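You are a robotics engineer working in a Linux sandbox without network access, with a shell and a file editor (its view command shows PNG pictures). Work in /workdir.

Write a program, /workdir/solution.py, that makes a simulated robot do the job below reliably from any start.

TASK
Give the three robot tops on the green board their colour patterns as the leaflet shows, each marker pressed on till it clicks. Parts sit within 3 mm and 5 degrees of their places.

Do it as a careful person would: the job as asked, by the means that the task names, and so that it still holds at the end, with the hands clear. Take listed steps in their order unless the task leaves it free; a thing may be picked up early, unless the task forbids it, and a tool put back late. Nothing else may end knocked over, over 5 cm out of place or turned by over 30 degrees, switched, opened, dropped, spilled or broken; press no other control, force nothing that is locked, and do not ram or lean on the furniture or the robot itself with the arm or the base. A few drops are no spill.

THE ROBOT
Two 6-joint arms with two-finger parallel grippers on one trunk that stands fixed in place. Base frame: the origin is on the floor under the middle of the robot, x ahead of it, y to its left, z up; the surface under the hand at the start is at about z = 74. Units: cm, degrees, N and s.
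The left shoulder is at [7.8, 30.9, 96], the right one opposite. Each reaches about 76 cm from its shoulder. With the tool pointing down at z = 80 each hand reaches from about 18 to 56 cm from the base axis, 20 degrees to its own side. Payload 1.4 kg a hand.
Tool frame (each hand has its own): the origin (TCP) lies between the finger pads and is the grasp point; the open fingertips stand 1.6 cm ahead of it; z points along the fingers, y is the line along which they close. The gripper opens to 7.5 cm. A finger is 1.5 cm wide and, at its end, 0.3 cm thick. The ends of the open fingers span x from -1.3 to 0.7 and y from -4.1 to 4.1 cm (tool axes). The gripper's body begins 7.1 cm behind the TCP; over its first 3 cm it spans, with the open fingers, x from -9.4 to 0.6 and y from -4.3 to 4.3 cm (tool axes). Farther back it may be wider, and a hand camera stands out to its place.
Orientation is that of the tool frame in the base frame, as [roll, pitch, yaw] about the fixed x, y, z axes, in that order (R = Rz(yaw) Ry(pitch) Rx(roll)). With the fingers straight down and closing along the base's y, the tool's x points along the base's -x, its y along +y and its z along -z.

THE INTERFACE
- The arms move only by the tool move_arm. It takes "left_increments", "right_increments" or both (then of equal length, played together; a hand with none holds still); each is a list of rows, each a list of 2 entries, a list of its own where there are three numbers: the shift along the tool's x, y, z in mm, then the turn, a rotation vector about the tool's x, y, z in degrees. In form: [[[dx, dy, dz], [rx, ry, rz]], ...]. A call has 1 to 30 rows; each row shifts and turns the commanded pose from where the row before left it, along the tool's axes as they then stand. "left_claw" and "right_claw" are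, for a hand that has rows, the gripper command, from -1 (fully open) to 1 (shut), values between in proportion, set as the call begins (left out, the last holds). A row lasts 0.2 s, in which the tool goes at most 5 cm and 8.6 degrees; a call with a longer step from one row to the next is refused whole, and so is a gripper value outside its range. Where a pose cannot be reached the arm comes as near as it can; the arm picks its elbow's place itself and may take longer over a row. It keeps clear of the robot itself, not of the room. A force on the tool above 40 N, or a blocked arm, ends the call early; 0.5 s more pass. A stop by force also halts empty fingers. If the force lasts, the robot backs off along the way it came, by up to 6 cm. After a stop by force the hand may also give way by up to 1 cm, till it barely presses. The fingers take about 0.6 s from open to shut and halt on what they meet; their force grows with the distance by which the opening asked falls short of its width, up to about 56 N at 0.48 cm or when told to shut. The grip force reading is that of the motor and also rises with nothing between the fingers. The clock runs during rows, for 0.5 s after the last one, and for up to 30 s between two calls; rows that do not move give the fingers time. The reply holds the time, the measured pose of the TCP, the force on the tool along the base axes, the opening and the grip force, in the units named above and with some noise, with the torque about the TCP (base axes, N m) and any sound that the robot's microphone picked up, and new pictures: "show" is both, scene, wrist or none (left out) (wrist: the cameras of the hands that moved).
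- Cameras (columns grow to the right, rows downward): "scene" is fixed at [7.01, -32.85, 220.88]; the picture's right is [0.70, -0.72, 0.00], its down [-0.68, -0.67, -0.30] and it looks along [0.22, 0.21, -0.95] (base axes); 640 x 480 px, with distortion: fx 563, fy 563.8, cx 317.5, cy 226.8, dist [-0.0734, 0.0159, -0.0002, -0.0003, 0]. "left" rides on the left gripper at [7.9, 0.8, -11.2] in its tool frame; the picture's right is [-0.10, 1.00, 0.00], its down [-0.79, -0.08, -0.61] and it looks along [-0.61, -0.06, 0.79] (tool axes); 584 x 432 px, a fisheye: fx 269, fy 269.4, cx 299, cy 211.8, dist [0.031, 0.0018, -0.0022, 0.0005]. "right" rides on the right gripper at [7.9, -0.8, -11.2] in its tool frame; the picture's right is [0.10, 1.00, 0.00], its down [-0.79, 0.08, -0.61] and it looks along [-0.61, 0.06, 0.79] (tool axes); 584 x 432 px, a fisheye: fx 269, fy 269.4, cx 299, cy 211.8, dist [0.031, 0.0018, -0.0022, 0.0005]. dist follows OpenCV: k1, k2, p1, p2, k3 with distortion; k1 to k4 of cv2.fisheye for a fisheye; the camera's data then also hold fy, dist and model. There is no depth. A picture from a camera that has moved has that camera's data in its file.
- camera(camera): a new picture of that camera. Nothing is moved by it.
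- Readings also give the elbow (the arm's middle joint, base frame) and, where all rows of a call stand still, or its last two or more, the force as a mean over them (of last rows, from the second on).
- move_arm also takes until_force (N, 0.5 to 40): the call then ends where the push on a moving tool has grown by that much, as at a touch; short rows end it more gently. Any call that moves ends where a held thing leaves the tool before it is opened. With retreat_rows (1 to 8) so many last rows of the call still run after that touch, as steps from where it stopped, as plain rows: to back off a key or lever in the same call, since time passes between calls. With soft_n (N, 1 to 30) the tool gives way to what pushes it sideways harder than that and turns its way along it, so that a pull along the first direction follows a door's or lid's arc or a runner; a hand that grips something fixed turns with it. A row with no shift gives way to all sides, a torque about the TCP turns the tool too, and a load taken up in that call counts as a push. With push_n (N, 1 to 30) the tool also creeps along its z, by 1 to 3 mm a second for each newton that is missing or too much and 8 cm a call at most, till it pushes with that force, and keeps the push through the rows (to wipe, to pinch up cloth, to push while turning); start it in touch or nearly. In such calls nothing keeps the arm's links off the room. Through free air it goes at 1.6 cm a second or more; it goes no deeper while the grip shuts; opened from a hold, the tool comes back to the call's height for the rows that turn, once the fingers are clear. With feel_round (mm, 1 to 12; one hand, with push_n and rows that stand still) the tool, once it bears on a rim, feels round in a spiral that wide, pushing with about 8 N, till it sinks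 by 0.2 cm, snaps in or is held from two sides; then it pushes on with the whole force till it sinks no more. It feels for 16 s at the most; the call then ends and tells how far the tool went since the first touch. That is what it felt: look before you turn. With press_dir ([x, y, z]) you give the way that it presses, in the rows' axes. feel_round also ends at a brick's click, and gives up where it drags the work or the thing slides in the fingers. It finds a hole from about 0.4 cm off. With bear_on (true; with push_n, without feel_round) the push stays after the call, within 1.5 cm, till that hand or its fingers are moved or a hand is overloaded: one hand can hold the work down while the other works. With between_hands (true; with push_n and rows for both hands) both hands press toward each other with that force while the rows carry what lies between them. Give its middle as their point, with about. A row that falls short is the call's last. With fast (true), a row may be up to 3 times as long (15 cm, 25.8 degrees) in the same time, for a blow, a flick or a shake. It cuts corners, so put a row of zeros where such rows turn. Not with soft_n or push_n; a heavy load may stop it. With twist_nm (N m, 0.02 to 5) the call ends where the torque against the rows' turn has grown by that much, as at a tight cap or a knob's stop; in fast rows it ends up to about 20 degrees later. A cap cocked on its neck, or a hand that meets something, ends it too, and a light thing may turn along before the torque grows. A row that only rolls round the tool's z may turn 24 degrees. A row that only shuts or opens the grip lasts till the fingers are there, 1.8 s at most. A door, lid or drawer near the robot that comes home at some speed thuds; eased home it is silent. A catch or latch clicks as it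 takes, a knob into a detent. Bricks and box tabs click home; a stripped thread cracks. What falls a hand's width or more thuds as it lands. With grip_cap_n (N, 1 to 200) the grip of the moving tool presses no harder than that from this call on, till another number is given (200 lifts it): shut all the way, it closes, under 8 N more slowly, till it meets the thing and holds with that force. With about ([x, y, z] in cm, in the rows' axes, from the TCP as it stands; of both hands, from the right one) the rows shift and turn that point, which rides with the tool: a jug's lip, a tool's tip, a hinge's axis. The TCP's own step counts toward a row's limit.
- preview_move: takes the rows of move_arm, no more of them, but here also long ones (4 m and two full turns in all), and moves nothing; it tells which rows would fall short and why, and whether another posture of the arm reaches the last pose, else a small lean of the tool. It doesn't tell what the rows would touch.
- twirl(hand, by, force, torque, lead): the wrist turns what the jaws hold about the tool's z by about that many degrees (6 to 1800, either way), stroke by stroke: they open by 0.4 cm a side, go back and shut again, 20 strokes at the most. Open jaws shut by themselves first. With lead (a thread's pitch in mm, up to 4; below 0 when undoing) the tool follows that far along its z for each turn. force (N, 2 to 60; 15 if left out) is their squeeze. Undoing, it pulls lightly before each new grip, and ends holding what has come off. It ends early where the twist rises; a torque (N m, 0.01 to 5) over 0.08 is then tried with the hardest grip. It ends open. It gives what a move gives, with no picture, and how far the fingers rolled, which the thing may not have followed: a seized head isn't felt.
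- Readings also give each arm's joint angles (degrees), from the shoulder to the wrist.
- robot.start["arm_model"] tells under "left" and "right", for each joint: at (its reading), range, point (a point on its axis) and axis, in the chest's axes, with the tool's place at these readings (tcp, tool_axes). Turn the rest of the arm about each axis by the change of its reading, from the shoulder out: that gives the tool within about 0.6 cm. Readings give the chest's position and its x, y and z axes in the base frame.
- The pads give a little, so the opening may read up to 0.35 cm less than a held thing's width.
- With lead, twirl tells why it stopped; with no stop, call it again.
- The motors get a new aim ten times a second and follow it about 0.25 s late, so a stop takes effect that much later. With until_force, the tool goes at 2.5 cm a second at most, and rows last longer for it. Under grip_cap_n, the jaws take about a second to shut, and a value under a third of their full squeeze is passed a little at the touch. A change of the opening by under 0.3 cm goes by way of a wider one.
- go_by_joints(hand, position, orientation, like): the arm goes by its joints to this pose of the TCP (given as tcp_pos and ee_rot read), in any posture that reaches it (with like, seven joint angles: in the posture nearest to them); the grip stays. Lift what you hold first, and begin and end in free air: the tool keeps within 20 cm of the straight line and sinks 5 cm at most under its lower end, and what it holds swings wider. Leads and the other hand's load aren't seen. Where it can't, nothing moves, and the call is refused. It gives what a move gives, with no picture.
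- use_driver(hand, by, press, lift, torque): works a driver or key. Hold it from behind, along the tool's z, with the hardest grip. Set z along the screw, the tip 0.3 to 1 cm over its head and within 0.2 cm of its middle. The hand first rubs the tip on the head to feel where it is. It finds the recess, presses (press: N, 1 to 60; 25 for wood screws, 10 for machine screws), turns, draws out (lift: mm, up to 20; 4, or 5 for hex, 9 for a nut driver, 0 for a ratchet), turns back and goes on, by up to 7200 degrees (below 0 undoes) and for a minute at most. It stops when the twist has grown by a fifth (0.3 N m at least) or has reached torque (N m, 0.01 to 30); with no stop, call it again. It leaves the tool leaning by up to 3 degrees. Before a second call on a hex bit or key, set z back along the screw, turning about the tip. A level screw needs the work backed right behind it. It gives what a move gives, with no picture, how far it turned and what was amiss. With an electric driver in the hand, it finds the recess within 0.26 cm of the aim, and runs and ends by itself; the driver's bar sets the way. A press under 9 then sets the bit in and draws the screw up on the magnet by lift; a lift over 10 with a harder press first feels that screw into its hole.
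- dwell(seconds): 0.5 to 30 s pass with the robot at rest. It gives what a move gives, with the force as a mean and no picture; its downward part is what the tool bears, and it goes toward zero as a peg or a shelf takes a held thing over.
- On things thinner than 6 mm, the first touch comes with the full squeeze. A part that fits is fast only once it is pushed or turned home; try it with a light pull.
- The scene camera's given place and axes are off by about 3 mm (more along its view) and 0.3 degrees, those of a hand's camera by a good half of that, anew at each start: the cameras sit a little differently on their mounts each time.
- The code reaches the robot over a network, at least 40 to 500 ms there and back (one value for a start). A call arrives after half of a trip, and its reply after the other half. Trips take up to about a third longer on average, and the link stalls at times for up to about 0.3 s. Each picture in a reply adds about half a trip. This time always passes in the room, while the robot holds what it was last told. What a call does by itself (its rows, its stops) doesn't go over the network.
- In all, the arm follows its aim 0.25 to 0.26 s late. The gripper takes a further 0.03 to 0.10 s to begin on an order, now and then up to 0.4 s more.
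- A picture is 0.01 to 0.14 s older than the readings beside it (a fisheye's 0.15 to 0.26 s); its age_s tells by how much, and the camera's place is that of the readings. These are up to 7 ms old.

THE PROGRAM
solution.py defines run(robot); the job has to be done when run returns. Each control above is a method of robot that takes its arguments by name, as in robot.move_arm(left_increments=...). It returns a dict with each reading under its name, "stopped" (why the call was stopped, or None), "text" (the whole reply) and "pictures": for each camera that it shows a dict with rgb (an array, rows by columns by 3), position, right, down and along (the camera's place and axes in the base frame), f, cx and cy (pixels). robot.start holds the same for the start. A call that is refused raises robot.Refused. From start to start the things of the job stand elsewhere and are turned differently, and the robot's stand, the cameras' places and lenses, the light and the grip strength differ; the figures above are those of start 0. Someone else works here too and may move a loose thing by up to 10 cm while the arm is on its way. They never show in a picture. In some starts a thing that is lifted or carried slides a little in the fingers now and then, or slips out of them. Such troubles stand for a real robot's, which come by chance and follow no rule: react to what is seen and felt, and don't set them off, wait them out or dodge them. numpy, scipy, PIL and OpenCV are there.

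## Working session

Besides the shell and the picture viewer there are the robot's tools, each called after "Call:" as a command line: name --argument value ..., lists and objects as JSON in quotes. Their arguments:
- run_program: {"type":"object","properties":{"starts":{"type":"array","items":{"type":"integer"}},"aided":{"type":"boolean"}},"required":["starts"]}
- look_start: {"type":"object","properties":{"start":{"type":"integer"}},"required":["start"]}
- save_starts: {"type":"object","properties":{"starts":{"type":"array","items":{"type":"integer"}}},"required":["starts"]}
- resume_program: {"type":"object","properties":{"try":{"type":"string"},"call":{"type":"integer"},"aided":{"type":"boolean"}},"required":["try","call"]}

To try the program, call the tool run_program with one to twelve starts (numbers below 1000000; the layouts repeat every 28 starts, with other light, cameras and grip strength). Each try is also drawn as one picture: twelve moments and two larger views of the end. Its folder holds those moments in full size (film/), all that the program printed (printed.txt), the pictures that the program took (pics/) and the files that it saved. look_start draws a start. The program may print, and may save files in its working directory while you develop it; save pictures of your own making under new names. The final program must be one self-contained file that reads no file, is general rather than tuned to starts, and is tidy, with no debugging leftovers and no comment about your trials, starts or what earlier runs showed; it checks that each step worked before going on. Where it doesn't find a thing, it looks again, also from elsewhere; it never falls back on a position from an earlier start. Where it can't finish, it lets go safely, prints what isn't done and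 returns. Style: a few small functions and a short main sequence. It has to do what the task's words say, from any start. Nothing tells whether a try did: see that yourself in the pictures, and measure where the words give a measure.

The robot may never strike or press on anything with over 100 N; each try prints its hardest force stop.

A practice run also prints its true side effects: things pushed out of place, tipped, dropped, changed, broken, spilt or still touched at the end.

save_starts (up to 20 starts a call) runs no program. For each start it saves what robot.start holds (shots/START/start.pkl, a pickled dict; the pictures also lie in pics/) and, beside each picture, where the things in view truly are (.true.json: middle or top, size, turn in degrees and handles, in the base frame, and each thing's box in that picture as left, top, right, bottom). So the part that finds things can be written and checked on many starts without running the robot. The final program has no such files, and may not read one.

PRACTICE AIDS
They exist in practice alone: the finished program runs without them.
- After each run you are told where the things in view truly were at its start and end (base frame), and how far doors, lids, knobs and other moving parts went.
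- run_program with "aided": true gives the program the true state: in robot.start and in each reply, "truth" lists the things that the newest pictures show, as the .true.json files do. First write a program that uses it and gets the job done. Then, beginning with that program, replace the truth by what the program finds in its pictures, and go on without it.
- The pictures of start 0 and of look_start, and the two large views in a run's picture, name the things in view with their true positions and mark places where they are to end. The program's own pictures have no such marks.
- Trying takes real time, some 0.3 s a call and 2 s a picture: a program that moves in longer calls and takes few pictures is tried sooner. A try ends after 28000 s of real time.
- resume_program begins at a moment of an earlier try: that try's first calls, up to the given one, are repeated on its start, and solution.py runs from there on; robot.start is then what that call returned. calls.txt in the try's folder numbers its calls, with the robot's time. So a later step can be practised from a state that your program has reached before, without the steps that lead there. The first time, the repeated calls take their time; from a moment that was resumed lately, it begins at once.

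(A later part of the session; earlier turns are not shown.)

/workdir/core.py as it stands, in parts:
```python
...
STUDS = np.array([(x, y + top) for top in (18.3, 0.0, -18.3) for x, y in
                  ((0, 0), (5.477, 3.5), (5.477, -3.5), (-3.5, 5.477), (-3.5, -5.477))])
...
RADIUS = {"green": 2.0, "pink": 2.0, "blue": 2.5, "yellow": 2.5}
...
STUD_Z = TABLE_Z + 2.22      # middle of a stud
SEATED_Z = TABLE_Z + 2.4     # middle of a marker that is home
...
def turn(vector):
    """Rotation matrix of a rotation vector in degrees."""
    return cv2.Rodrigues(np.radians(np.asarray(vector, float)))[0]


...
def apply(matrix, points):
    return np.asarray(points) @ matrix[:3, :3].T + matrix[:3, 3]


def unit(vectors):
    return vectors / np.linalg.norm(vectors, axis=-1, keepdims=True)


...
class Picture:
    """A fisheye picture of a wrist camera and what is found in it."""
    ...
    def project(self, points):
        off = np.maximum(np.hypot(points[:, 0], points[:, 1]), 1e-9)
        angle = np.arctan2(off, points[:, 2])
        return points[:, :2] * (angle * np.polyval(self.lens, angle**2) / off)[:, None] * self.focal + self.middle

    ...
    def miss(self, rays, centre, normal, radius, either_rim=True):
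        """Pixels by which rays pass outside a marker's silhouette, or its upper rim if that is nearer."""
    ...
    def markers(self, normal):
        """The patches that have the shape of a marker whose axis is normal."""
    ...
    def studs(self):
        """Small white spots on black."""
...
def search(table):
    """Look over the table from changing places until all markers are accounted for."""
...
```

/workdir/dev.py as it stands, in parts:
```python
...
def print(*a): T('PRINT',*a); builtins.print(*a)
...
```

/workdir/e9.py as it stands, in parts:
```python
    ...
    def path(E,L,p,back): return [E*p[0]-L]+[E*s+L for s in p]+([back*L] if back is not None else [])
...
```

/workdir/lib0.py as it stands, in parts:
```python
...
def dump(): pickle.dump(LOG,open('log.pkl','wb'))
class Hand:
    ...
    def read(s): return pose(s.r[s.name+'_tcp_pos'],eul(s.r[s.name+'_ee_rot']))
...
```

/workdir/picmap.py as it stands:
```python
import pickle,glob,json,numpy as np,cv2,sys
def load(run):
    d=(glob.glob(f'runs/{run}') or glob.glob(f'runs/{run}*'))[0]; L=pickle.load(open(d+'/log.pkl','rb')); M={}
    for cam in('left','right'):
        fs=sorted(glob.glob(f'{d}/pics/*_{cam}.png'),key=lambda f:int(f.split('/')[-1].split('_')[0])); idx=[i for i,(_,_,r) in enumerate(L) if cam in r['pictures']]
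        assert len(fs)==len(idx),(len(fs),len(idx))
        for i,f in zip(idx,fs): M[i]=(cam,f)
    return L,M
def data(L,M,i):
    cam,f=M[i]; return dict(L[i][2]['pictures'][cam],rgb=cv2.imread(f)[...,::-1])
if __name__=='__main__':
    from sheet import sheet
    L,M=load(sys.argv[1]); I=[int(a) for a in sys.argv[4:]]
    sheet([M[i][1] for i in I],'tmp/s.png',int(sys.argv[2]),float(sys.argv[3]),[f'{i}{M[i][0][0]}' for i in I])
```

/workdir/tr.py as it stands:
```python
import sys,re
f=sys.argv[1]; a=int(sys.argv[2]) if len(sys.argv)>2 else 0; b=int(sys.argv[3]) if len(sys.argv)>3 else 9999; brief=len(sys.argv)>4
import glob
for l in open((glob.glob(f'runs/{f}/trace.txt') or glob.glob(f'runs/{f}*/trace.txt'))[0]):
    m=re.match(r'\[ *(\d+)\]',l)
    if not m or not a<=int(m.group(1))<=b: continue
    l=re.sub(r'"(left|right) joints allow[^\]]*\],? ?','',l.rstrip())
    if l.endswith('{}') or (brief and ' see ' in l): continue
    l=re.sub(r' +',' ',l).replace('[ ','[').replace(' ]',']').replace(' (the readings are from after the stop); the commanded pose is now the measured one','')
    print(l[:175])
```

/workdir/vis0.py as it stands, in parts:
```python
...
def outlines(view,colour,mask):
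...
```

View /workdir/tmp/s.png

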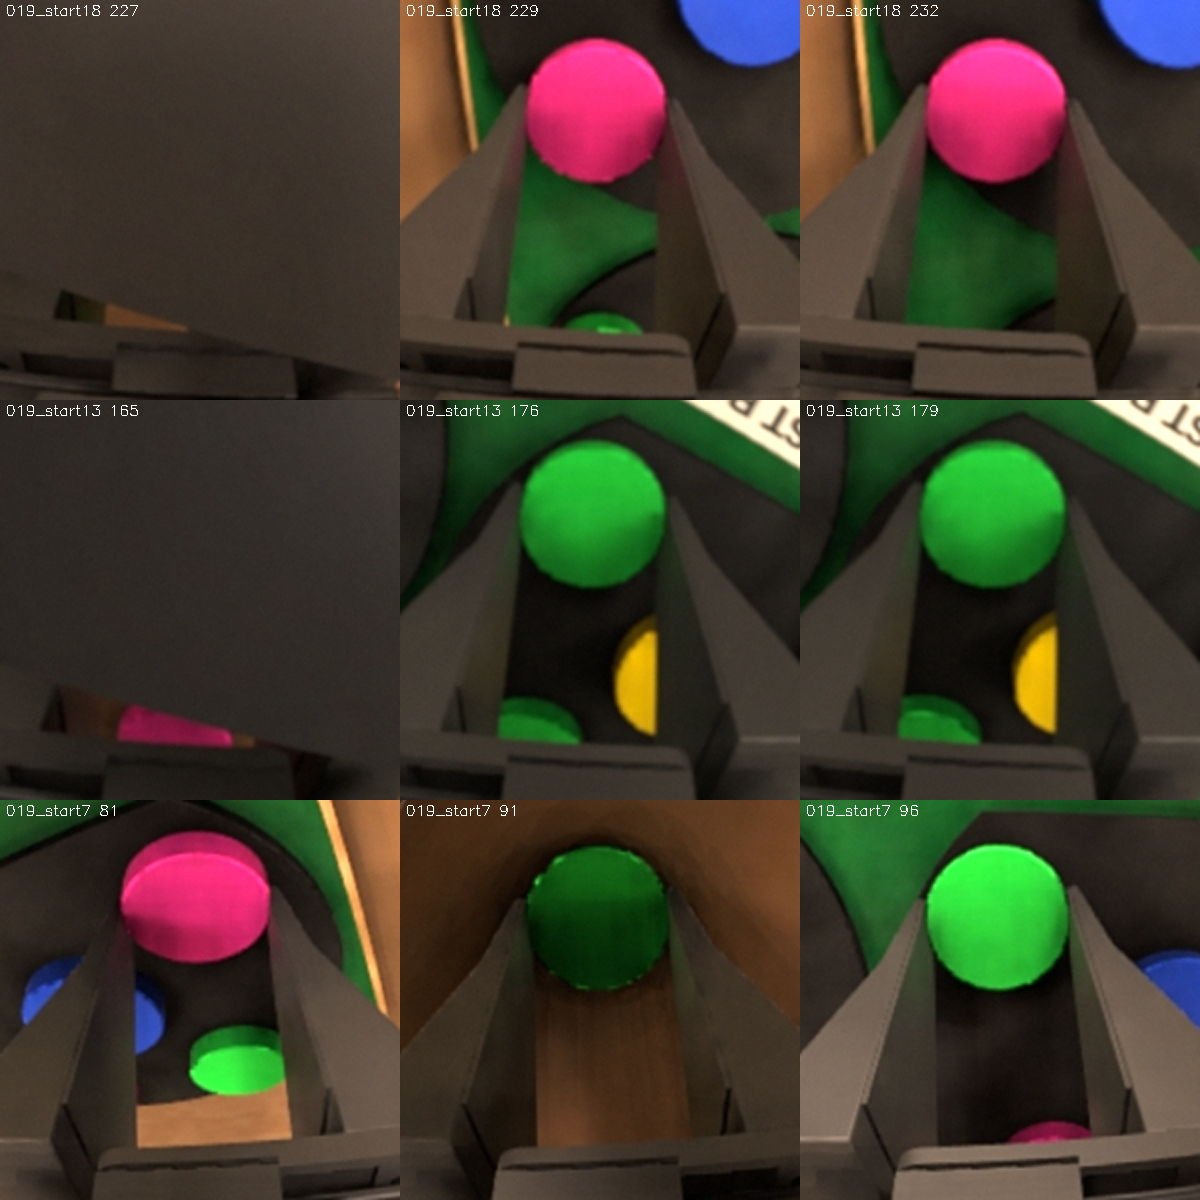

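```bash
cd /workdir; cat > an41.py <<'E'
import sys,pickle,numpy as np
from core import *
from picmap import load,data
np.set_printoptions(precision=2,suppress=True,linewidth=200)
def fitc(P,colour,centre,normal,axis,free,either=True):
    radius, rays = RADIUS[colour], np.vstack([np.zeros((0, 3))] + P.outlines[colour])
    rays = rays[rays @ unit(centre) > np.cos(1.7 * radius / np.linalg.norm(centre))]
    if len(rays)<60: return None
    x=np.r_[centre,0.]
    for e,loss in ((False,'soft_l1'),(either,'cauchy')):
        f=least_squares(lambda x:np.r_[P.miss(rays,x[:3],turn(x[3]*axis)@normal,radius,e),x[3]*(0 if free else 10)],x,loss=loss,f_scale=.5,x_scale=[1,1,1,20],max_nfev=25); x=f.x
    return x,f.cost,len(rays)
for run in sys.argv[1:]:
    L,M=load(run); O=pickle.load(open(f'tmp/obs_{run}.pkl','rb')); t0=None; R=[]
    for o in O:
        if not o['before']: t0=None; continue
        h=o['before']
        if t0 is None: t0=h['normal']
        c=apply(o['tool'],o['held']['centre']); T=[t for t in o['truth'] or [] if 'marker' in t['name']]
        if not T: continue
        t=min(T,key=lambda t:np.linalg.norm(np.array(t['centre'])-c))
        if np.linalg.norm(np.array(t['centre'])-c)>1.5: continue
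        P=Picture(data(L,M,o['i'])); tc=np.linalg.inv(o['mount']); cam=o['tool']@o['mount']
        a=fitc(P,h['colour'],apply(tc,h['centre']),tc[:3,:3]@t0,tc[:3,1],True); b=fitc(P,h['colour'],apply(tc,h['centre']),tc[:3,:3]@t0,tc[:3,1],False)
        if a is None: continue
        need=lambda x:(t['centre'][2]-cam[2,3])/(apply(cam,x[:3])[2]-cam[2,3])
        tilt=np.degrees(np.arctan2(-t0[0],-t0[2])); exp=np.degrees(np.arccos((o['tool'][:3,:3]@t0)[2]))
        R.append((o['i'],o['arm'][0],h['colour'][0],o['caller'][:4],o['fix'],round(tilt),t['centre'][2],t['tilt'],round(exp),round(a[0][3],1),round(a[1],1),round(b[1],1),a[2],round(need(a[0]),3),round(need(b[0]),3)))
    pickle.dump(R,open(f'tmp/tr_{run}.pkl','wb'))
E
(python an41.py 019_start18 019_start8 & python an41.py 019_start7 019_start13; wait); python - <<'E'
import pickle,numpy as np,itertools
for run in ('019_start18','019_start8','019_start7','019_start13'):
    R=pickle.load(open(f'/workdir/tmp/tr_{run}.pkl','rb')); print(run)
    G=[]
    for r in R:
        if not G or r[3]=='pick' or (r[1],r[2],r[5])!=(G[-1][0][1],G[-1][0][2],G[-1][0][5]): G.append([])
        G[-1].append(r)
    for g in sorted(G,key=lambda g:(g[0][1],g[0][2],g[0][5])):
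        f=[r for r in g if r[3] in('fit/','find')]; p=[r for r in g if r[3]=='pick']
        if f: print(' ',g[0][0],g[0][1],g[0][2],'tilt',g[0][5],'pick',[(r[4],float(r[14])) for r in p],'fixed %.3f±%.3f free %.3f±%.3f'%(np.mean([r[14] for r in f]),np.std([r[14] for r in f]),np.mean([r[13] for r in f]),np.std([r[13] for r in f])),'dt',[float(r[9]) for r in f][:4],'gain',[round(float(r[11]-r[10])) for r in f][:4],'of',round(f[0][11]),'true-exp',max(abs(r[7]-r[8]) for r in f))
E
```

```text
019_start18
  15 l b tilt 12 pick [(7, 0.991)] fixed 0.982±0.003 free 0.980±0.002 dt [-0.4, -0.8] gain [0, 1] of 6 true-exp 0
  87 l g tilt -13 pick [] fixed 0.978±0.002 free 0.985±0.001 dt [5.9, 5.8, 5.2, 5.4] gain [2, 0, 2, 0] of 14 true-exp 1
  171 l g tilt -4 pick [(9, 0.984)] fixed 0.974±0.005 free 0.982±0.001 dt [1.4, 3.7] gain [0, 2] of 16 true-exp 0
  30 l g tilt 12 pick [(4, 0.986)] fixed 0.968±0.000 free 0.971±0.004 dt [0.9, 0.8, 0.8, -0.8] gain [1, 0, 0, 0] of 8 true-exp 1
  136 l p tilt 5 pick [(2, 0.994)] fixed 0.980±0.005 free 0.981±0.002 dt [0.9, -0.5] gain [0, 0] of 6 true-exp 1
  52 l p tilt 12 pick [(0, 0.989)] fixed 0.978±0.001 free 0.980±0.002 dt [0.5, 0.5] gain [0, 0] of 5 true-exp 0
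  66 l p tilt 12 pick [(2, 0.996)] fixed 0.976±0.001 free 0.979±0.002 dt [0.4, 0.4, 0.6] gain [0, 0, 0] of 8 true-exp 1
  120 l y tilt -13 pick [(8, 0.991)] fixed 0.982±0.003 free 0.979±0.002 dt [-8.3, -6.9] gain [4, 8] of 15 true-exp 1
  211 r b tilt -4 pick [(12, 0.989)] fixed 0.990±0.001 free 0.986±0.001 dt [-1.3, -2.1] gain [1, 2] of 9 true-exp 1
  153 r g tilt 12 pick [(5, 0.981)] fixed 0.974±0.006 free 0.974±0.004 dt [0.2, -0.8] gain [0, 0] of 9 true-exp 1
  297 r g tilt 12 pick [(0, 0.988)] fixed 0.978±0.001 free 0.982±0.001 dt [1.1, 0.4] gain [1, 0] of 10 true-exp 0
  190 r g tilt 20 pick [(1, 1.001)] fixed 0.977±0.005 free 0.975±0.001 dt [1.0, -1.3, -0.5] gain [1, 2, 0] of 12 true-exp 1
  229 r p tilt -13 pick [] fixed 0.990±0.004 free 0.991±0.004 dt [-10.1, -8.8, -9.1, -9.1] gain [2, 3, 3, 3] of 14 true-exp 1
  313 r p tilt 5 pick [(0, 0.987)] fixed 1.000±0.004 free 1.000±0.003 dt [0.1, -0.2, -0.3] gain [0, 0, 0] of 39 true-exp 0
  269 r p tilt 12 pick [(3, 0.99)] fixed 0.990±0.001 free 0.998±0.001 dt [1.4, 1.1] gain [1, 1] of 9 true-exp 1
  283 r p tilt 12 pick [(5, 0.986)] fixed 0.989±0.001 free 0.996±0.001 dt [1.2, 1.1] gain [1, 1] of 9 true-exp 0
019_start8
  26 l b tilt 12 pick [(7, 0.982)] fixed 0.990±0.001 free 0.988±0.003 dt [-0.3, -0.7] gain [0, 1] of 8 true-exp 0
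  41 l g tilt 12 pick [(1, 0.994)] fixed 0.982±0.003 free 0.982±0.003 dt [0.1, -3.1] gain [0, 1] of 7 true-exp 1
  56 l p tilt 12 pick [(3, 0.998)] fixed 0.986±0.004 free 0.984±0.002 dt [-0.0, -0.7] gain [0, 0] of 6 true-exp 0
  70 l p tilt 12 pick [(9, 0.976)] fixed 0.994±0.001 free 0.998±0.002 dt [0.9, 0.5] gain [0, 0] of 11 true-exp 1
  119 l p tilt 20 pick [(0, 0.995)] fixed 0.989±0.002 free 0.987±0.000 dt [-0.1, -0.3, -0.5] gain [0, 0, 0] of 10 true-exp 1
  183 r b tilt 5 pick [(5, 0.984)] fixed 0.990±0.001 free 0.988±0.002 dt [-0.4, -0.7] gain [0, 1] of 8 true-exp 0
  88 r g tilt -13 pick [] fixed 0.980±0.002 free 0.984±0.002 dt [2.9, 3.1] gain [0, 0] of 12 true-exp 0
  152 r g tilt -13 pick [(6, 0.991)] fixed 0.982±0.003 free 0.986±0.001 dt [1.5, 5.6] gain [0, 1] of 11 true-exp 1
  137 r g tilt 5 pick [(5, 0.989)] fixed 0.978±0.001 free 0.977±0.000 dt [0.2, -2.2] gain [0, 1] of 6 true-exp 0
  168 r g tilt 12 pick [(2, 0.989)] fixed 0.987±0.002 free 0.982±0.004 dt [-0.9, -1.1] gain [1, 1] of 31 true-exp 1
  240 r g tilt 20 pick [(1, 0.987)] fixed 0.984±0.000 free 0.981±0.003 dt [-0.0, -0.9] gain [0, 1] of 10 true-exp 0
  212 r p tilt -13 pick [(6, 0.982)] fixed 0.984±0.000 free 0.983±0.000 dt [-9.3] gain [2] of 13 true-exp 0
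  226 r p tilt 12 pick [(5, 0.992)] fixed 0.986±0.002 free 0.995±0.003 dt [1.3, 1.7] gain [1, 2] of 9 true-exp 1
  256 r p tilt 12 pick [(0, 0.998)] fixed 1.003±0.000 free 1.002±0.002 dt [0.1, -0.4] gain [0, 0] of 56 true-exp 1
  198 r p tilt 20 pick [(4, 0.979)] fixed 0.986±0.006 free 0.992±0.001 dt [1.3, 1.2] gain [2, 1] of 10 true-exp 1
  102 r y tilt -4 pick [(6, 0.985)] fixed 0.994±0.002 free 0.992±0.003 dt [-0.5, -1.1] gain [0, 0] of 13 true-exp 1
019_start7
  13 l b tilt -22 pick [(6, 1.008)] fixed 0.989±0.001 free 0.983±0.001 dt [-4.7, -5.1, -4.1] gain [1, 2, 1] of 11 true-exp 0
  91 l g tilt -22 pick [(5, 1.007)] fixed 0.985±0.002 free 0.986±0.003 dt [1.0, 1.2, 2.3, 1.0] gain [0, 0, 1, 0] of 12 true-exp 1
  41 l g tilt 20 pick [(2, 0.961)] fixed 0.967±0.003 free 0.967±0.004 dt [0.4, -0.2, 0.1] gain [0, 0, 0] of 8 true-exp 0
  59 l p tilt 5 pick [(1, 1.0)] fixed 0.984±0.001 free 0.986±0.001 dt [0.9, -0.2] gain [0, 0] of 6 true-exp 0
  75 l p tilt 12 pick [(4, 0.983)] fixed 0.990±0.003 free 0.994±0.005 dt [1.0, 0.5] gain [1, 0] of 9 true-exp 1
  238 r b tilt 12 pick [(5, 0.985)] fixed 0.988±0.001 free 0.990±0.001 dt [0.5, 0.1] gain [0, 0] of 7 true-exp 0
  184 r g tilt -13 pick [(11, 0.983)] fixed 0.976±0.003 free 0.984±0.004 dt [-9.1, 9.8] gain [0, 7] of 46 true-exp 0
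  135 r g tilt 12 pick [(5, 0.985)] fixed 0.980±0.000 free 0.979±0.001 dt [-0.2, -0.3, 0.0] gain [0, 0, 0] of 10 true-exp 1
  205 r g tilt 12 pick [(6, 0.993)] fixed 0.981±0.004 free 0.980±0.002 dt [0.3, -0.7] gain [0, 0] of 62 true-exp 0
  285 r g tilt 12 pick [(5, 0.985)] fixed 0.971±0.001 free 0.971±0.003 dt [0.7, -0.7, -0.1] gain [0, 0, 0] of 7 true-exp 0
  220 r g tilt 20 pick [(3, 0.996)] fixed 0.980±0.002 free 0.978±0.001 dt [-0.5, -0.3] gain [0, 0] of 42 true-exp 0
  170 r p tilt 5 pick [(6, 0.993)] fixed 0.984±0.002 free 0.987±0.002 dt [0.8, 0.6] gain [0, 0] of 8 true-exp 0
  253 r p tilt 12 pick [(1, 0.992)] fixed 0.984±0.002 free 0.988±0.002 dt [0.6, 0.6] gain [0, 0] of 9 true-exp 0
  269 r p tilt 12 pick [(2, 0.996)] fixed 0.988±0.001 free 0.991±0.001 dt [0.4, 0.4] gain [0, 0] of 8 true-exp 1
  303 r p tilt 12 pick [(0, 1.0)] fixed 1.000±0.000 free 0.997±0.000 dt [-0.5, -0.5] gain [0, 0] of 54 true-exp 1
  152 r y tilt 5 pick [(6, 0.984)] fixed 0.985±0.000 free 0.987±0.000 dt [0.6, 0.3] gain [0, 0] of 8 true-exp 0
019_start13
  13 l b tilt 12 pick [(1, 1.012)] fixed 0.977±0.002 free 0.977±0.003 dt [0.2, -0.2] gain [0, 0] of 7 true-exp 1
  86 l g tilt -22 pick [(8, 1.001)] fixed 0.994±0.005 free 0.994±0.004 dt [-1.6, -4.2] gain [0, -1] of 13 true-exp 1
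  29 l g tilt 5 pick [(12, 0.981)] fixed 0.975±0.009 free 0.973±0.001 dt [1.3, -4.2, -11.7] gain [1, 4, 2] of 13 true-exp 1
  49 l p tilt -22 pick [(6, 0.996)] fixed 0.982±0.001 free 0.978±0.001 dt [-9.5, -9.1] gain [4, 4] of 15 true-exp 1
  71 l p tilt 12 pick [(0, 0.958)] fixed 0.986±0.001 free 0.988±0.001 dt [0.6, 0.4] gain [0, 0] of 8 true-exp 1
  219 r b tilt -13 pick [(8, 0.987)] fixed 0.988±0.002 free 0.982±0.002 dt [-7.8, -8.8] gain [6, 8] of 13 true-exp 1
  167 r g tilt -13 pick [] fixed 0.990±0.001 free 0.992±0.001 dt [4.1, 2.2, 1.5, 0.3] gain [1, 0, 0, 0] of 10 true-exp 1
  131 r g tilt 5 pick [(6, 0.983)] fixed 0.984±0.005 free 0.981±0.003 dt [0.3, -1.8, -1.7] gain [0, 1, 1] of 47 true-exp 0
  204 r g tilt 12 pick [(5, 0.987)] fixed 0.982±0.004 free 0.980±0.002 dt [0.5, -0.6] gain [0, 0] of 31 true-exp 1
  270 r g tilt 12 pick [(4, 0.98)] fixed 0.979±0.004 free 0.978±0.003 dt [-0.7, -2.0] gain [0, 1] of 10 true-exp 1
  149 r g tilt 25 pick [(3, 0.991)] fixed 0.978±0.001 free 0.978±0.000 dt [0.2, -2.6] gain [0, 1] of 67 true-exp 1
  241 r p tilt -4 pick [(9, 0.976)] fixed 0.988±0.002 free 0.984±0.002 dt [-1.6, -1.8] gain [0, 1] of 8 true-exp 0
  116 r p tilt 12 pick [(5, 0.988)] fixed 0.984±0.001 free 0.988±0.003 dt [1.3, 0.0] gain [1, 0] of 10 true-exp 1
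  255 r p tilt 12 pick [(3, 0.991)] fixed 0.990±0.002 free 0.988±0.004 dt [-0.7, -0.0] gain [0, 0] of 9 true-exp 1
  285 r p tilt 12 pick [(0, 0.999)] fixed 1.004±0.002 free 1.003±0.003 dt [0.0, -0.3, -0.4] gain [0, 0, 0] of 61 true-exp 1
  101 r y tilt 5 pick [(5, 0.991)] fixed 0.992±0.001 free 0.990±0.002 dt [-0.4, -0.7] gain [0, 0] of 9 true-exp 0
```

```bash
cd /workdir; cat > an42.py <<'E'
import sys,pickle,re,numpy as np
for run in sys.argv[1:]:
    L=pickle.load(open(f'runs/{run}/log.pkl','rb')); T=open(f'runs/{run}/trace.txt').read().split('\n'); print(run)
    arm=None
    for l in T:
        m=re.match(r'\[ *(\d+)\] (\w+) (.*)',l)
        if not m: continue
        i,w,rest=int(m[1]),m[2],m[3]
        if w=='pick': arm=rest.split()[0]; tilt=re.search(r'tilt (-?\d+)',rest)[1]; col=rest.split()[1][0]
        if w=='fit': seat=re.search(r'\[.*\]',rest)[0]
        if w=='press' and rest!='[6]':
            s=[]
            for j in range(i,i+1+len(eval(rest))):
                r=L[j][2]; s.append((r.get(arm+'_mean force') or r[arm+'_wrist_force'],r[arm+'_tcp_pos'][2],r.get('heard') or ''))
                if r.get('heard'): break
            print(' ',i,arm[0],col,tilt,seat,rest,' '.join(f'{np.round(f).astype(int).tolist()} {z-s[0][1]:.2f} {h}' for f,z,h in s))
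E
python an42.py 019_start18 019_start7 019_start13 019_start8 | cut -c1-170
```

```text
019_start18
  20 l b 12 [40.02 19.24 76.4 ] [11, 17] [-2, 0, 1] 0.00  [-1, -1, 6] -0.34 snap
  42 l g 12 [45.46 22.8  76.4 ] [11, 17] [-2, 1, 2] 0.00  [-1, 1, 7] -0.21 snap
  74 l p 12 [36.47 24.69 76.4 ] [11, 17] [-2, 0, 1] 0.00  [0, 0, 6] -0.21 snap
  104 l g -13 [36.57 13.73 76.4 ] [11, 17] [-4, 1, 3] 0.00  [-1, 1, 7] -0.05  [0, 1, 12] -0.08 
  111 l g -13 [36.57 13.73 76.4 ] [7, 13, 19] [-6, 2, 3] 0.00 snap
  125 l y -13 [40.2   0.95 76.4 ] [11, 17] [-3, 5, 3] 0.00  [0, 0, 7] -0.05  [-1, -1, 11] -0.33 snap
  159 r g 12 [45.71 -2.5  76.4 ] [11, 17] [-3, -3, 2] 0.00  [0, 0, 7] -0.28 snap
  201 r g 20 [36.75 -4.57 76.4 ] [11, 17] [-1, -1, 3] 0.00  [0, -1, 8] -0.13 snap
  217 r b -4 [ 40.38 -17.35  76.4 ] [11, 17] [-3, -1, 2] 0.00  [0, -2, 6] -0.14 snap
  302 r g 12 [ 36.82 -11.91  76.4 ] [11, 17] [-1, -1, 2] 0.00  [0, -2, 8] -0.15 snap
  321 r p 5 [ 36.93 -22.86  76.4 ] [11, 17] [-1, 0, 2] 0.00  [1, 0, 7] -0.16 snap
019_start7
  22 l b -22 [39.81 14.35 76.4 ] [11, 17] [-3, 2, 3] 0.00  [-2, 1, 7] -0.11  [0, -1, 9] -0.24 
  29 l b -22 [39.81 14.35 76.4 ] [7, 13, 19] [-4, 4, 2] 0.00  [-1, 0, 4] -0.06  [1, -2, 6] -0.27 snap
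  49 l g 20 [45.32 17.8  76.4 ] [11, 17] [-2, 0, 2] 0.00  [0, 0, 5] -0.36 snap
  64 l p 5 [45.26 10.8  76.4 ] [11, 17] [-3, 1, 3] 0.00  [-1, 0, 8] -0.21 snap
  81 l p 12 [36.36 19.86 76.4 ] [11, 17] [-1, 0, 2] 0.00  [1, 0, 4] -0.22 snap
  160 r y 5 [39.65 -3.95 76.4 ] [11, 17] [-3, -3, 2] 0.00  [1, 0, 7] -0.20 snap
  190 r g -13 [45.09 -7.5  76.4 ] [11, 17] [-4, -3, 3] 0.00  [-2, -1, 7] -0.18  [0, 1, 11] -0.32 
  197 r g -13 [45.09 -7.5  76.4 ] [7, 13, 19] [-7, -6, 2] 0.00  [-2, -2, 4] -0.17 snap
  210 r g 12 [36.2   1.56 76.4 ] [11, 17] [-1, -1, 3] 0.00  [1, 1, 8] -0.17 snap
  228 r g 20 [36.1  -9.39 76.4 ] [11, 17] [-2, -2, 2] 0.00  [1, 0, 7] -0.18 snap
  243 r b 12 [ 39.48 -22.25  76.4 ] [11, 17] [-1, -1, 2] 0.00  [-1, 0, 7] -0.18 snap
  258 r p 12 [ 44.99 -18.8   76.4 ] [11, 17] [-1, -1, 3] 0.00  [-1, -1, 8] -0.21 snap
  275 r p 12 [ 44.93 -25.8   76.4 ] [11, 17] [-1, 0, 2] 0.00  [0, -1, 7] -0.22 snap
  293 r g 12 [ 36.03 -16.74  76.4 ] [11, 17] [-2, -1, 2] 0.00  [0, 0, 7] -0.17 snap
  308 r p 12 [ 35.93 -27.69  76.4 ] [11, 17] [-2, 0, 3] 0.00  [-1, -1, 7] -0.17 snap
019_start13
  19 l b 12 [39.59 13.96 76.4 ] [11, 17] [-3, 0, 2] 0.00  [-2, 2, 7] -0.24 snap
  39 l g 5 [45.   17.57 76.4 ] [11, 17] [-2, 0, 2] 0.00  [-2, 1, 7] -0.23 snap
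  54 l p -22 [45.14 10.57 76.4 ] [11, 17] [0, -1, 3] 0.00  [-4, 2, 8] -0.12  [1, -3, 11] -0.22 
  61 l p -22 [45.14 10.57 76.4 ] [7, 13, 19] [-6, 5, 1] 0.00  [-1, 1, 4] -0.20  [0, -2, 7] -0.43 snap
  76 l p 12 [35.99 19.37 76.4 ] [11, 17] [-2, 0, 2] 0.00  [1, 0, 4] -0.33 snap
  106 r y 5 [39.95 -4.33 76.4 ] [11, 17] [-1, -1, 2] 0.00  [0, -1, 8] -0.18 snap
  121 r p 12 [45.36 -0.73 76.4 ] [11, 17] [-3, -3, 3] 0.00  [3, 0, 9] -0.15 snap
  209 r g 12 [36.56 -9.88 76.4 ] [11, 17] [-2, -2, 3] 0.00  [1, -1, 8] -0.12 snap
  224 r b -13 [ 40.31 -22.63  76.4 ] [11, 17] [-6, -2, 3] 0.00  [-2, -1, 6] -0.04  [-1, 0, 10] -0.10 
  231 r b -13 [ 40.31 -22.63  76.4 ] [7, 13, 19] [-6, -2, 1] 0.00  [-3, -1, 4] -0.06  [0, -1, 7] -0.16 snap
  260 r p 12 [ 45.85 -26.02  76.4 ] [11, 17] [-3, -1, 3] 0.00  [-1, 0, 8] -0.15 snap
  275 r g 12 [ 36.7  -17.22  76.4 ] [11, 17] [-1, -1, 2] 0.00  [1, -1, 6] -0.38 snap
  293 r p 12 [ 36.92 -28.17  76.4 ] [11, 17] [-2, -1, 2] 0.00  [0, -1, 7] -0.13 snap
019_start8
  31 l b 12 [40.12  9.1  76.4 ] [11, 17] [-3, 1, 2] 0.00  [-2, 1, 7] -0.18 snap
  46 l g 12 [45.6  12.59 76.4 ] [11, 17] [-4, 2, 3] 0.00  [-2, 1, 8] -0.15 snap
  75 l p 12 [36.62 14.58 76.4 ] [11, 17] [-1, 0, 2] 0.00  [1, -1, 7] -0.13 snap
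  108 r y -4 [40.1 -9.2 76.4] [11, 17] [-2, -2, 3] 0.00  [0, -1, 7] -0.11 snap
  142 r g 5 [ 45.57 -12.71  76.4 ] [11, 17] [-2, -1, 2] 0.00  [1, 0, 7] -0.23 snap
  158 r g -13 [36.6  -3.72 76.4 ] [11, 17] [-1, -2, 2] 0.00  [1, 2, 7] -0.12 snap
  173 r g 12 [ 36.59 -14.67  76.4 ] [11, 17] [-2, -1, 3] 0.00  [1, -1, 8] -0.14 snap
  188 r b 5 [ 40.08 -27.5   76.4 ] [11, 17] [-2, 0, 2] 0.00  [1, 0, 8] -0.17 snap
  246 r g 20 [ 36.58 -22.02  76.4 ] [11, 17] [0, 0, 2] 0.00  [2, 0, 7] -0.30 snap
  261 r p 12 [ 36.57 -32.97  76.4 ] [11, 17] [-1, 0, 2] 0.00  [1, -1, 6] -0.21 snap
```

```bash
cd /workdir; python tr.py 019_start13 213 236 | cut -c1-175; python tr.py 019_start7 7 33 | grep -v "appr free" | cut -c1-175; python tr.py 019_start18 82 113 | grep -v "appr free\|press .6" | cut -c1-175; python tr.py 019_start8 205 218 | grep -v "appr free" | cut -c1-175
```

```text
[213] see r fix 14 shown 2 jump 0.12 w 5.38
[213] pick right blue [20.9 -14.34 74.49] tilt -13 t=523.0
[215] appr free z 77.49 miss [0.11 0.09 0.02] F [-2.11, -3.08, 1.64]
[215] see r fix 8 shown 3 jump 0.23 w 6.78 m [20.92 -14.28 74.51] e 0.11 off [0.31 -0.04 3.01] F [-2.11, -3.08, 1.64] true [20.6, -13.6, 74.5] 0
[216] appr free z 76.11 miss [0.06 0.04 -0.05] F [-1.76, -2.74, 1.39]
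[217] appr TOUCH z 73.71 miss [0. -0.01 0.35] F [-2.51, -2.95, 5.23]
[217] ground -0.15
[218] appr free z 74.36 miss [0.17 0.07 0.02] F [-2.05, -3.04, 1.88]
[219] see r fix 8 shown 1 jump 0.06 w 4.85 held [-0.08 -0.13 1.37] t -12.7 sc 0.990 off [21.15 -14.39 74.54] F [-2.47, -3.41, 2.46] true [20.8, -13.8, 74.5] 0
[219] fit centre of the right top [40.31 -22.63 76.4]
[221] appr free z 78.60 miss [0.05 -0.08 0.01] F [-6.39, -1.68, 0.62]
[221] see r fix 14 shown 3 jump 0.33 w 4.85 held [0.03 -0.14 1.43] t -20.6 sc 0.991 off [0.04 0.19 2.1] F [-6.39, -1.68, 0.62] true [39.9, -22.1, 78.6] 1
[222] appr free z 77.70 miss [-0.01 -0.06 -0.01] F [-6.62, -2.2, 0.89]
[223] appr TOUCH z 76.70 miss [-0.01 -0.02 0.03] F [-6.25, -1.75, 1.25]
[223] press [6]
[224] see r fix 13 shown 3 jump 0.05 w 4.85 held [0.03 -0.14 1.44] t -20.6 sc 0.991 off [0.03 -0. 0.24] F [-5.88, -1.66, 3.2] true [39.9, -22.3, 76.8] 9
[224] press [11, 17]
[226] let_go
[229] see r fix 16 shown 5 jump 0.12 w 6.42
[229] press_from_above
[230] appr free z 78.90 miss [-0.05 -0.05 -0.01] F [-5.95, -1.7, 0.53]
[231] appr TOUCH z 76.60 miss [-0.04 -0.02 0.04] F [-6.32, -1.83, 1.45]
[231] press [7, 13, 19]
[233] !! {'heard': 'snap'}
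[234] pick right pink [27.32 -23.3 74.49] tilt -4 t=568.7
[236] appr free z 77.49 miss [-0.05 0.08 0.08] F [-3.45, -2.04, 0.78]
[236] see r fix 12 shown 4 jump 0.29 w 5.82 m [27.49 -23.29 74.47] e 0.10 off [-0.31 -0.17 3.23] F [-3.45, -2.04, 0.78] true [27.0, -22.7, 74.5] 0
[7] pick left blue [21.68 29.27 74.44] tilt -22 t=10.7
[9] see l fix 7 shown 5 jump 0.27 w 6.77 m [21.55 29.19 74.52] e 0.11 off [0.27 0.11 3.04] F [-2.8, 0.52, 1.65] true [21.5, 28.9, 74.5] 0
[11] appr TOUCH z 73.72 miss [0.1 -0.05 0.59] F [-2.09, -0.97, 7.87]
[11] ground 0.09
[13] see l fix 6 shown 6 jump 0.11 w 4.83 held [-0.22 -0.05 1.61] t -31.7 sc 0.990 off [21.58 29.21 74.64] F [-2.28, 0.41, 2.56] true [21.5, 28.9, 74.5] 0
[13] fit centre of the left top [39.81 14.35 76.4]
[15] see l fix 7 shown 5 jump 0.33 w 4.83 held [-0.22 -0.04 1.65] t -26.4 sc 0.993 off [0.29 0.18 1.86] F [-5.03, 4.22, 1.25] true [40.1, 14.5, 78.4] 10
[17] appr TOUCH z 76.70 miss [-0.07 0.21 0.21] F [-5.56, 4.16, 2.87]
[17] press [6]
[18] see l fix 8 shown 6 jump 0.09 w 4.83 held [-0.23 -0.05 1.67] t -26.4 sc 0.993 off [-0.04 0.24 0.53] F [1.19, -1.55, 3.19] true [39.7, 14.5, 77.1] 5
[21] appr TOUCH z 76.70 miss [0.05 0.02 -0.07] F [-5.3, 3.85, 1.79]
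[21] press [6]
[22] see l fix 8 shown 6 jump 0.03 w 4.83 held [-0.2 -0.05 1.63] t -26.4 sc 0.990 off [0.04 0.01 0.11] F [-3.03, 1.96, 3.27] true [39.8, 14.3, 76.6] 5
[22] press [11, 17]
[24] let_go
[27] see l fix 9 shown 6 jump 0.24 w 6.39
[27] press_from_above
[29] appr TOUCH z 76.60 miss [-0.13 0.25 0.15] F [-4.32, 3.63, 2.09]
[29] press [7, 13, 19]
[31] !! {'heard': 'snap'}
[32] pick left green [52.48 24.95 74.45] tilt 20 t=80.4
[83] appr TOUCH z 73.71 miss [0.03 -0. 0.51] F [-1.57, 1.47, 8.38]
[83] ground 0.01
[85] see l fix 6 shown 0 jump 0.21 w 3.87 held [-0.17 0. 1.61] t -12.7 sc 0.976 off [18.81 22.03 74.42] F [-2.39, 0.93, 1.84] true [18.4, 22.2, 74.5] 0
[85] fit near right of the left top [36.57 13.73 76.4]
[87] see l fix 12 shown 3 jump 0.14 w 3.87 held [-0.02 -0.11 1.4] t -6.8 sc 0.974 off [-0.17 0.05 2.05] F [-4.29, 1.02, 0.78] true [36.1, 13.8, 78.3] 0
[90] appr TOUCH z 76.70 miss [-0.04 0.09 0.4] F [-5.15, 2.23, 3.08]
[91] see l fix 9 shown 2 jump 0.03 w 3.87 held [-0.02 -0.11 1.38] t -6.8 sc 0.974 off [-0.04 0. 0.36] F [-2.62, 1.27, 2.35] true [36.2, 13.8, 76.6] 5
[95] appr TOUCH z 76.70 miss [-0.11 0.13 0.54] F [-5.43, 2.35, 5.12]
[96] see l fix 10 shown 2 jump 0.04 w 3.87 held [0.08 -0.1 1.25] t -6.8 sc 0.964 off [-0.28 0.17 0.9] F [-4.47, 1.6, 5.35] true [36.1, 14.0, 77.0] 5
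[99] appr TOUCH z 76.70 miss [-0.21 0.19 0.43] F [-5.73, 2.12, 3.38]
[100] see l fix 10 shown 2 jump 0.03 w 3.87 held [-0.05 -0.12 1.45] t -6.8 sc 0.977 off [-0.3 0.23 0.69] F [-3.57, 1.32, 3.61] true [36.0, 14.0, 77.0] 5
[103] appr TOUCH z 76.70 miss [0.05 -0. 0.01] F [-4.62, 1.23, 1.29]
[104] see l fix 9 shown 2 jump 0.02 w 3.87 held [-0.08 -0.12 1.46] t -6.8 sc 0.980 off [0.03 -0.01 0.26] F [-3.77, 1.23, 3.47] true [36.3, 13.8, 76.6] 6
[104] press [11, 17]
[106] let_go
[109] see l fix 15 shown 4 jump 0.13 w 5.38
[109] press_from_above
[111] !! {'heard': 'snap'}
[111] appr TOUCH z 76.60 miss [-0.16 -0.01 0.24] F [-6.3, 1.94, 3.11]
[111] press [7, 13, 19]
[113] pick left yellow [21.46 1.26 74.46] tilt -13 t=286.5
[206] see r fix 12 shown 3 jump 0.12 w 5.33
[206] pick right pink [20.67 -40.42 74.39] tilt -13 t=502.6
[208] see r fix 7 shown 2 jump 0.48 w 5.73 m [20.52 -40.21 74.51] e 0.11 off [1.25 -0.11 2.93] F [-3.09, 1.58, 1.26] true [20.3, -40.0, 74.5] 0
[210] appr TOUCH z 73.71 miss [-0.06 -0.02 0.63] F [-1.67, 0.39, 9.21]
[210] ground 0.13
[212] see r fix 6 shown 2 jump 0.07 w 3.87 held [-0.09 -0.05 1.57] t -13.1 sc 0.991 off [20.5 -40.23 74.62] F [-1.91, 1.45, 1.89] true [20.3, -40.0, 74.5] 0
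[212] fit far right of the right top [45.55 -31.01 76.4]
[214] see r fix 3 shown 0 jump 0.41 w 3.87 held [-0.04 -0.08 1.56] t -22.4 sc 0.994 off [0.2 0.25 2.14] F [-6.37, 1.24, 1.03] true [45.5, -30.6, 78.7] 0
[214] PRINT Setback: the studs are not seen.
[214] set_down
[216] see r fix 5 shown 0 jump 0.35 w 3.87 held [-0.12 -0.05 1.68] t -22.4 sc 0.994 off [40.36 -41.8 77.72] F [-5.43, 1.7, 0.89] true [40.1, -41.6, 77.8] 9
[217] appr TOUCH z 75.03 miss [0.15 -0.03 0.05] F [-5.52, 1.38, 1.25]
[217] let_go
```

```bash
cd /workdir; cat > show.py <<'E'
"""python show.py cols run:idx ... : pictures with what is detected (circles) and expected (crosses) -> tmp/s.png"""
import sys,pickle,os,numpy as np,cv2
from core import *
from picmap import load,data
ims=[]; cache={}
for a in sys.argv[2:]:
    run,i=a.split(':'); i=int(i)
    if run not in cache: cache[run]=(*load(run),{o['i']:o for o in pickle.load(open(f'tmp/obs_{run}.pkl','rb'))} if os.path.exists(f'tmp/obs_{run}.pkl') else {})
    L,M,O=cache[run]; P=Picture(data(L,M,i)); o=O.get(i); cam=o['tool']@o['mount'] if o else P.pose
    im=np.ascontiguousarray(np.clip(P.rgb[...,::-1]*1.3,0,255).astype(np.uint8))
    for c,os_ in P.outlines.items():
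        for r in os_:
            for u in P.project(r): im[int(round(u[1]))%432,int(round(u[0]))%584]=(255,255,0)
    for s in P.markers(cam[2,:3])+P.studs():
        u=P.project(s.ray[None])[0]; cv2.circle(im,tuple(np.round(u).astype(int)),int(s.pixels)+4,(0,0,255) if s.kind=='stud' else (255,255,255),1)
    if o:
        pts=apply(o['board'],np.c_[STUDS,np.where(o['filled'],SEATED_Z,STUD_Z)])
        for u in P.project(apply(np.linalg.inv(cam),pts)): cv2.drawMarker(im,tuple(np.round(u).astype(int)),(0,255,255),cv2.MARKER_CROSS,7)
        for c,p,e in o['loose']: cv2.drawMarker(im,tuple(np.round(P.project(apply(np.linalg.inv(cam),p[None]))[0]).astype(int)),(0,128,255),cv2.MARKER_TILTED_CROSS,7)
    cv2.putText(im,a+(f' fix {o["fix"]}' if o else ''),(5,425),0,.5,(255,255,255)); ims.append(im)
n=int(sys.argv[1])
while len(ims)%n: ims.append(0*ims[0])
cv2.imwrite('tmp/s.png',np.vstack([np.hstack(ims[k:k+n]) for k in range(0,len(ims),n)]))
E
python - <<'E'
import pickle
for run in ('019_start18','019_start8','019_start7','019_start13'):
    O=pickle.load(open(f'/workdir/tmp/obs_{run}.pkl','rb')); print(run,[(o['i'],o['fix']) for o in O if o['caller'].startswith('fit/look')])
E
python show.py 2 019_start8:214 019_start8:258 019_start13:151 019_start7:305
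```

```text
019_start18 [(17, 14), (32, 10), (54, 11), (68, 11), (87, 12), (122, 13), (138, 14), (155, 11), (173, 11), (192, 9), (213, 13), (229, 5), (271, 12), (285, 8), (299, 9), (315, 11)]
019_start8 [(28, 15), (43, 12), (58, 13), (72, 11), (88, 8), (104, 13), (121, 11), (139, 10), (154, 5), (170, 11), (185, 12), (200, 11), (214, 3), (228, 9), (242, 12), (258, 12)]
019_start7 [(15, 7), (43, 12), (61, 15), (77, 13), (93, 14), (137, 8), (154, 12), (172, 9), (186, 5), (207, 5), (222, 9), (240, 15), (255, 12), (271, 9), (287, 12), (305, 10)]
019_start13 [(15, 15), (31, 10), (51, 8), (73, 13), (88, 11), (103, 10), (118, 9), (133, 11), (151, 4), (167, 12), (206, 9), (221, 14), (243, 15), (257, 9), (272, 10), (287, 11)]
```

View /workdir/tmp/s.png

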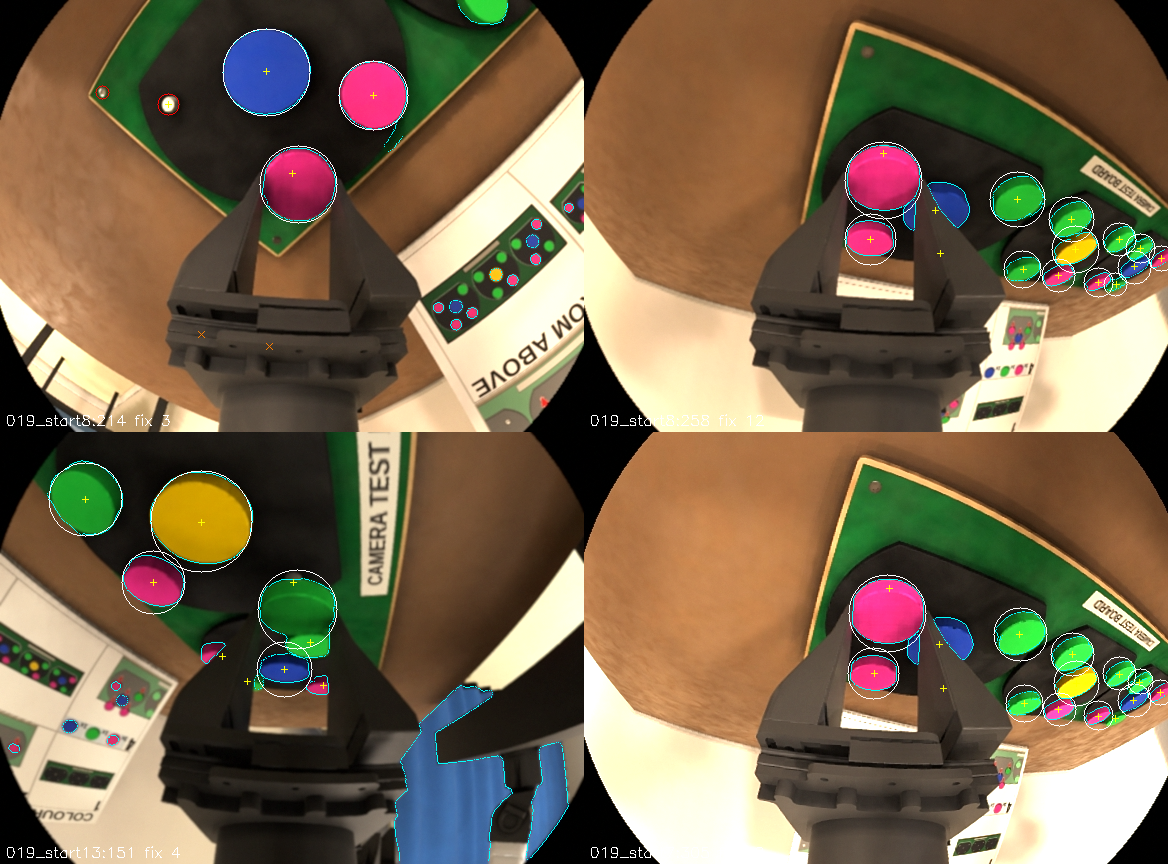

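```bash
cd /workdir; cat > an43.py <<'E'
import sys,pickle,numpy as np
from core import *
from picmap import load,data
R=[]
for run in sys.argv[2:]:
    L,M=load(run); O=pickle.load(open(f'tmp/obs_{run}.pkl','rb'))
    for o in O:
        if o['fix']<10 or not 1<=sum(o['filled'])<=7: continue
        P=Picture(data(L,M,o['i'])); cam=o['tool']@o['mount']
        if len(P.studs())<5: continue
        pts=apply(np.linalg.inv(cam),apply(o['board'],np.c_[STUDS,np.full(15,SEATED_Z)]))[np.array(o['filled'])]
        for s in P.markers(cam[2,:3]):
            d=np.linalg.norm(pts,axis=1); k=np.argmin(np.linalg.norm(unit(pts)-s.ray,axis=1))
            if np.linalg.norm(unit(pts[k])-s.ray)*d[k]<0.3 and abs(d[k]/s.distance-1)<.15: R.append((run,s.kind,d[k],d[k]/s.distance,np.degrees(np.arccos(-s.ray@cam[2,:3]))))
pickle.dump(R,open(f'tmp/sz{sys.argv[1]}.pkl','wb'))
E
(python an43.py 0 019_start18 019_start8 & python an43.py 1 019_start7 019_start13; wait); python - <<'E'
import pickle,numpy as np
R=sum((pickle.load(open(f'/workdir/tmp/sz{k}.pkl','rb')) for k in (0,1)),[])
for c in('green','pink','blue','yellow'):
    for lo,hi in((0,16),(16,20),(20,26),(26,35),(35,80)):
        v=[r[3] for r in R if r[1]==c and lo<r[2]<=hi]
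        if v: print(c,lo,hi,len(v),'%.3f %.3f'%(np.median(v),1.48*np.median(np.abs(v-np.median(v)))),'std %.3f'%np.std(v))
E
```

```text
green 0 16 4 1.005 0.007 std 0.020
green 16 20 6 0.983 0.009 std 0.011
green 20 26 32 0.979 0.016 std 0.017
green 26 35 4 0.993 0.028 std 0.049
pink 16 20 18 0.994 0.002 std 0.005
pink 20 26 10 0.992 0.005 std 0.011
pink 26 35 13 0.992 0.005 std 0.007
pink 35 80 1 0.989 0.000 std 0.000
blue 0 16 19 0.990 0.006 std 0.005
blue 16 20 10 0.990 0.010 std 0.007
blue 20 26 2 0.996 0.008 std 0.006
blue 26 35 11 1.000 0.013 std 0.015
yellow 0 16 5 0.994 0.002 std 0.003
yellow 16 20 3 0.989 0.008 std 0.006
yellow 26 35 1 0.972 0.000 std 0.000
```

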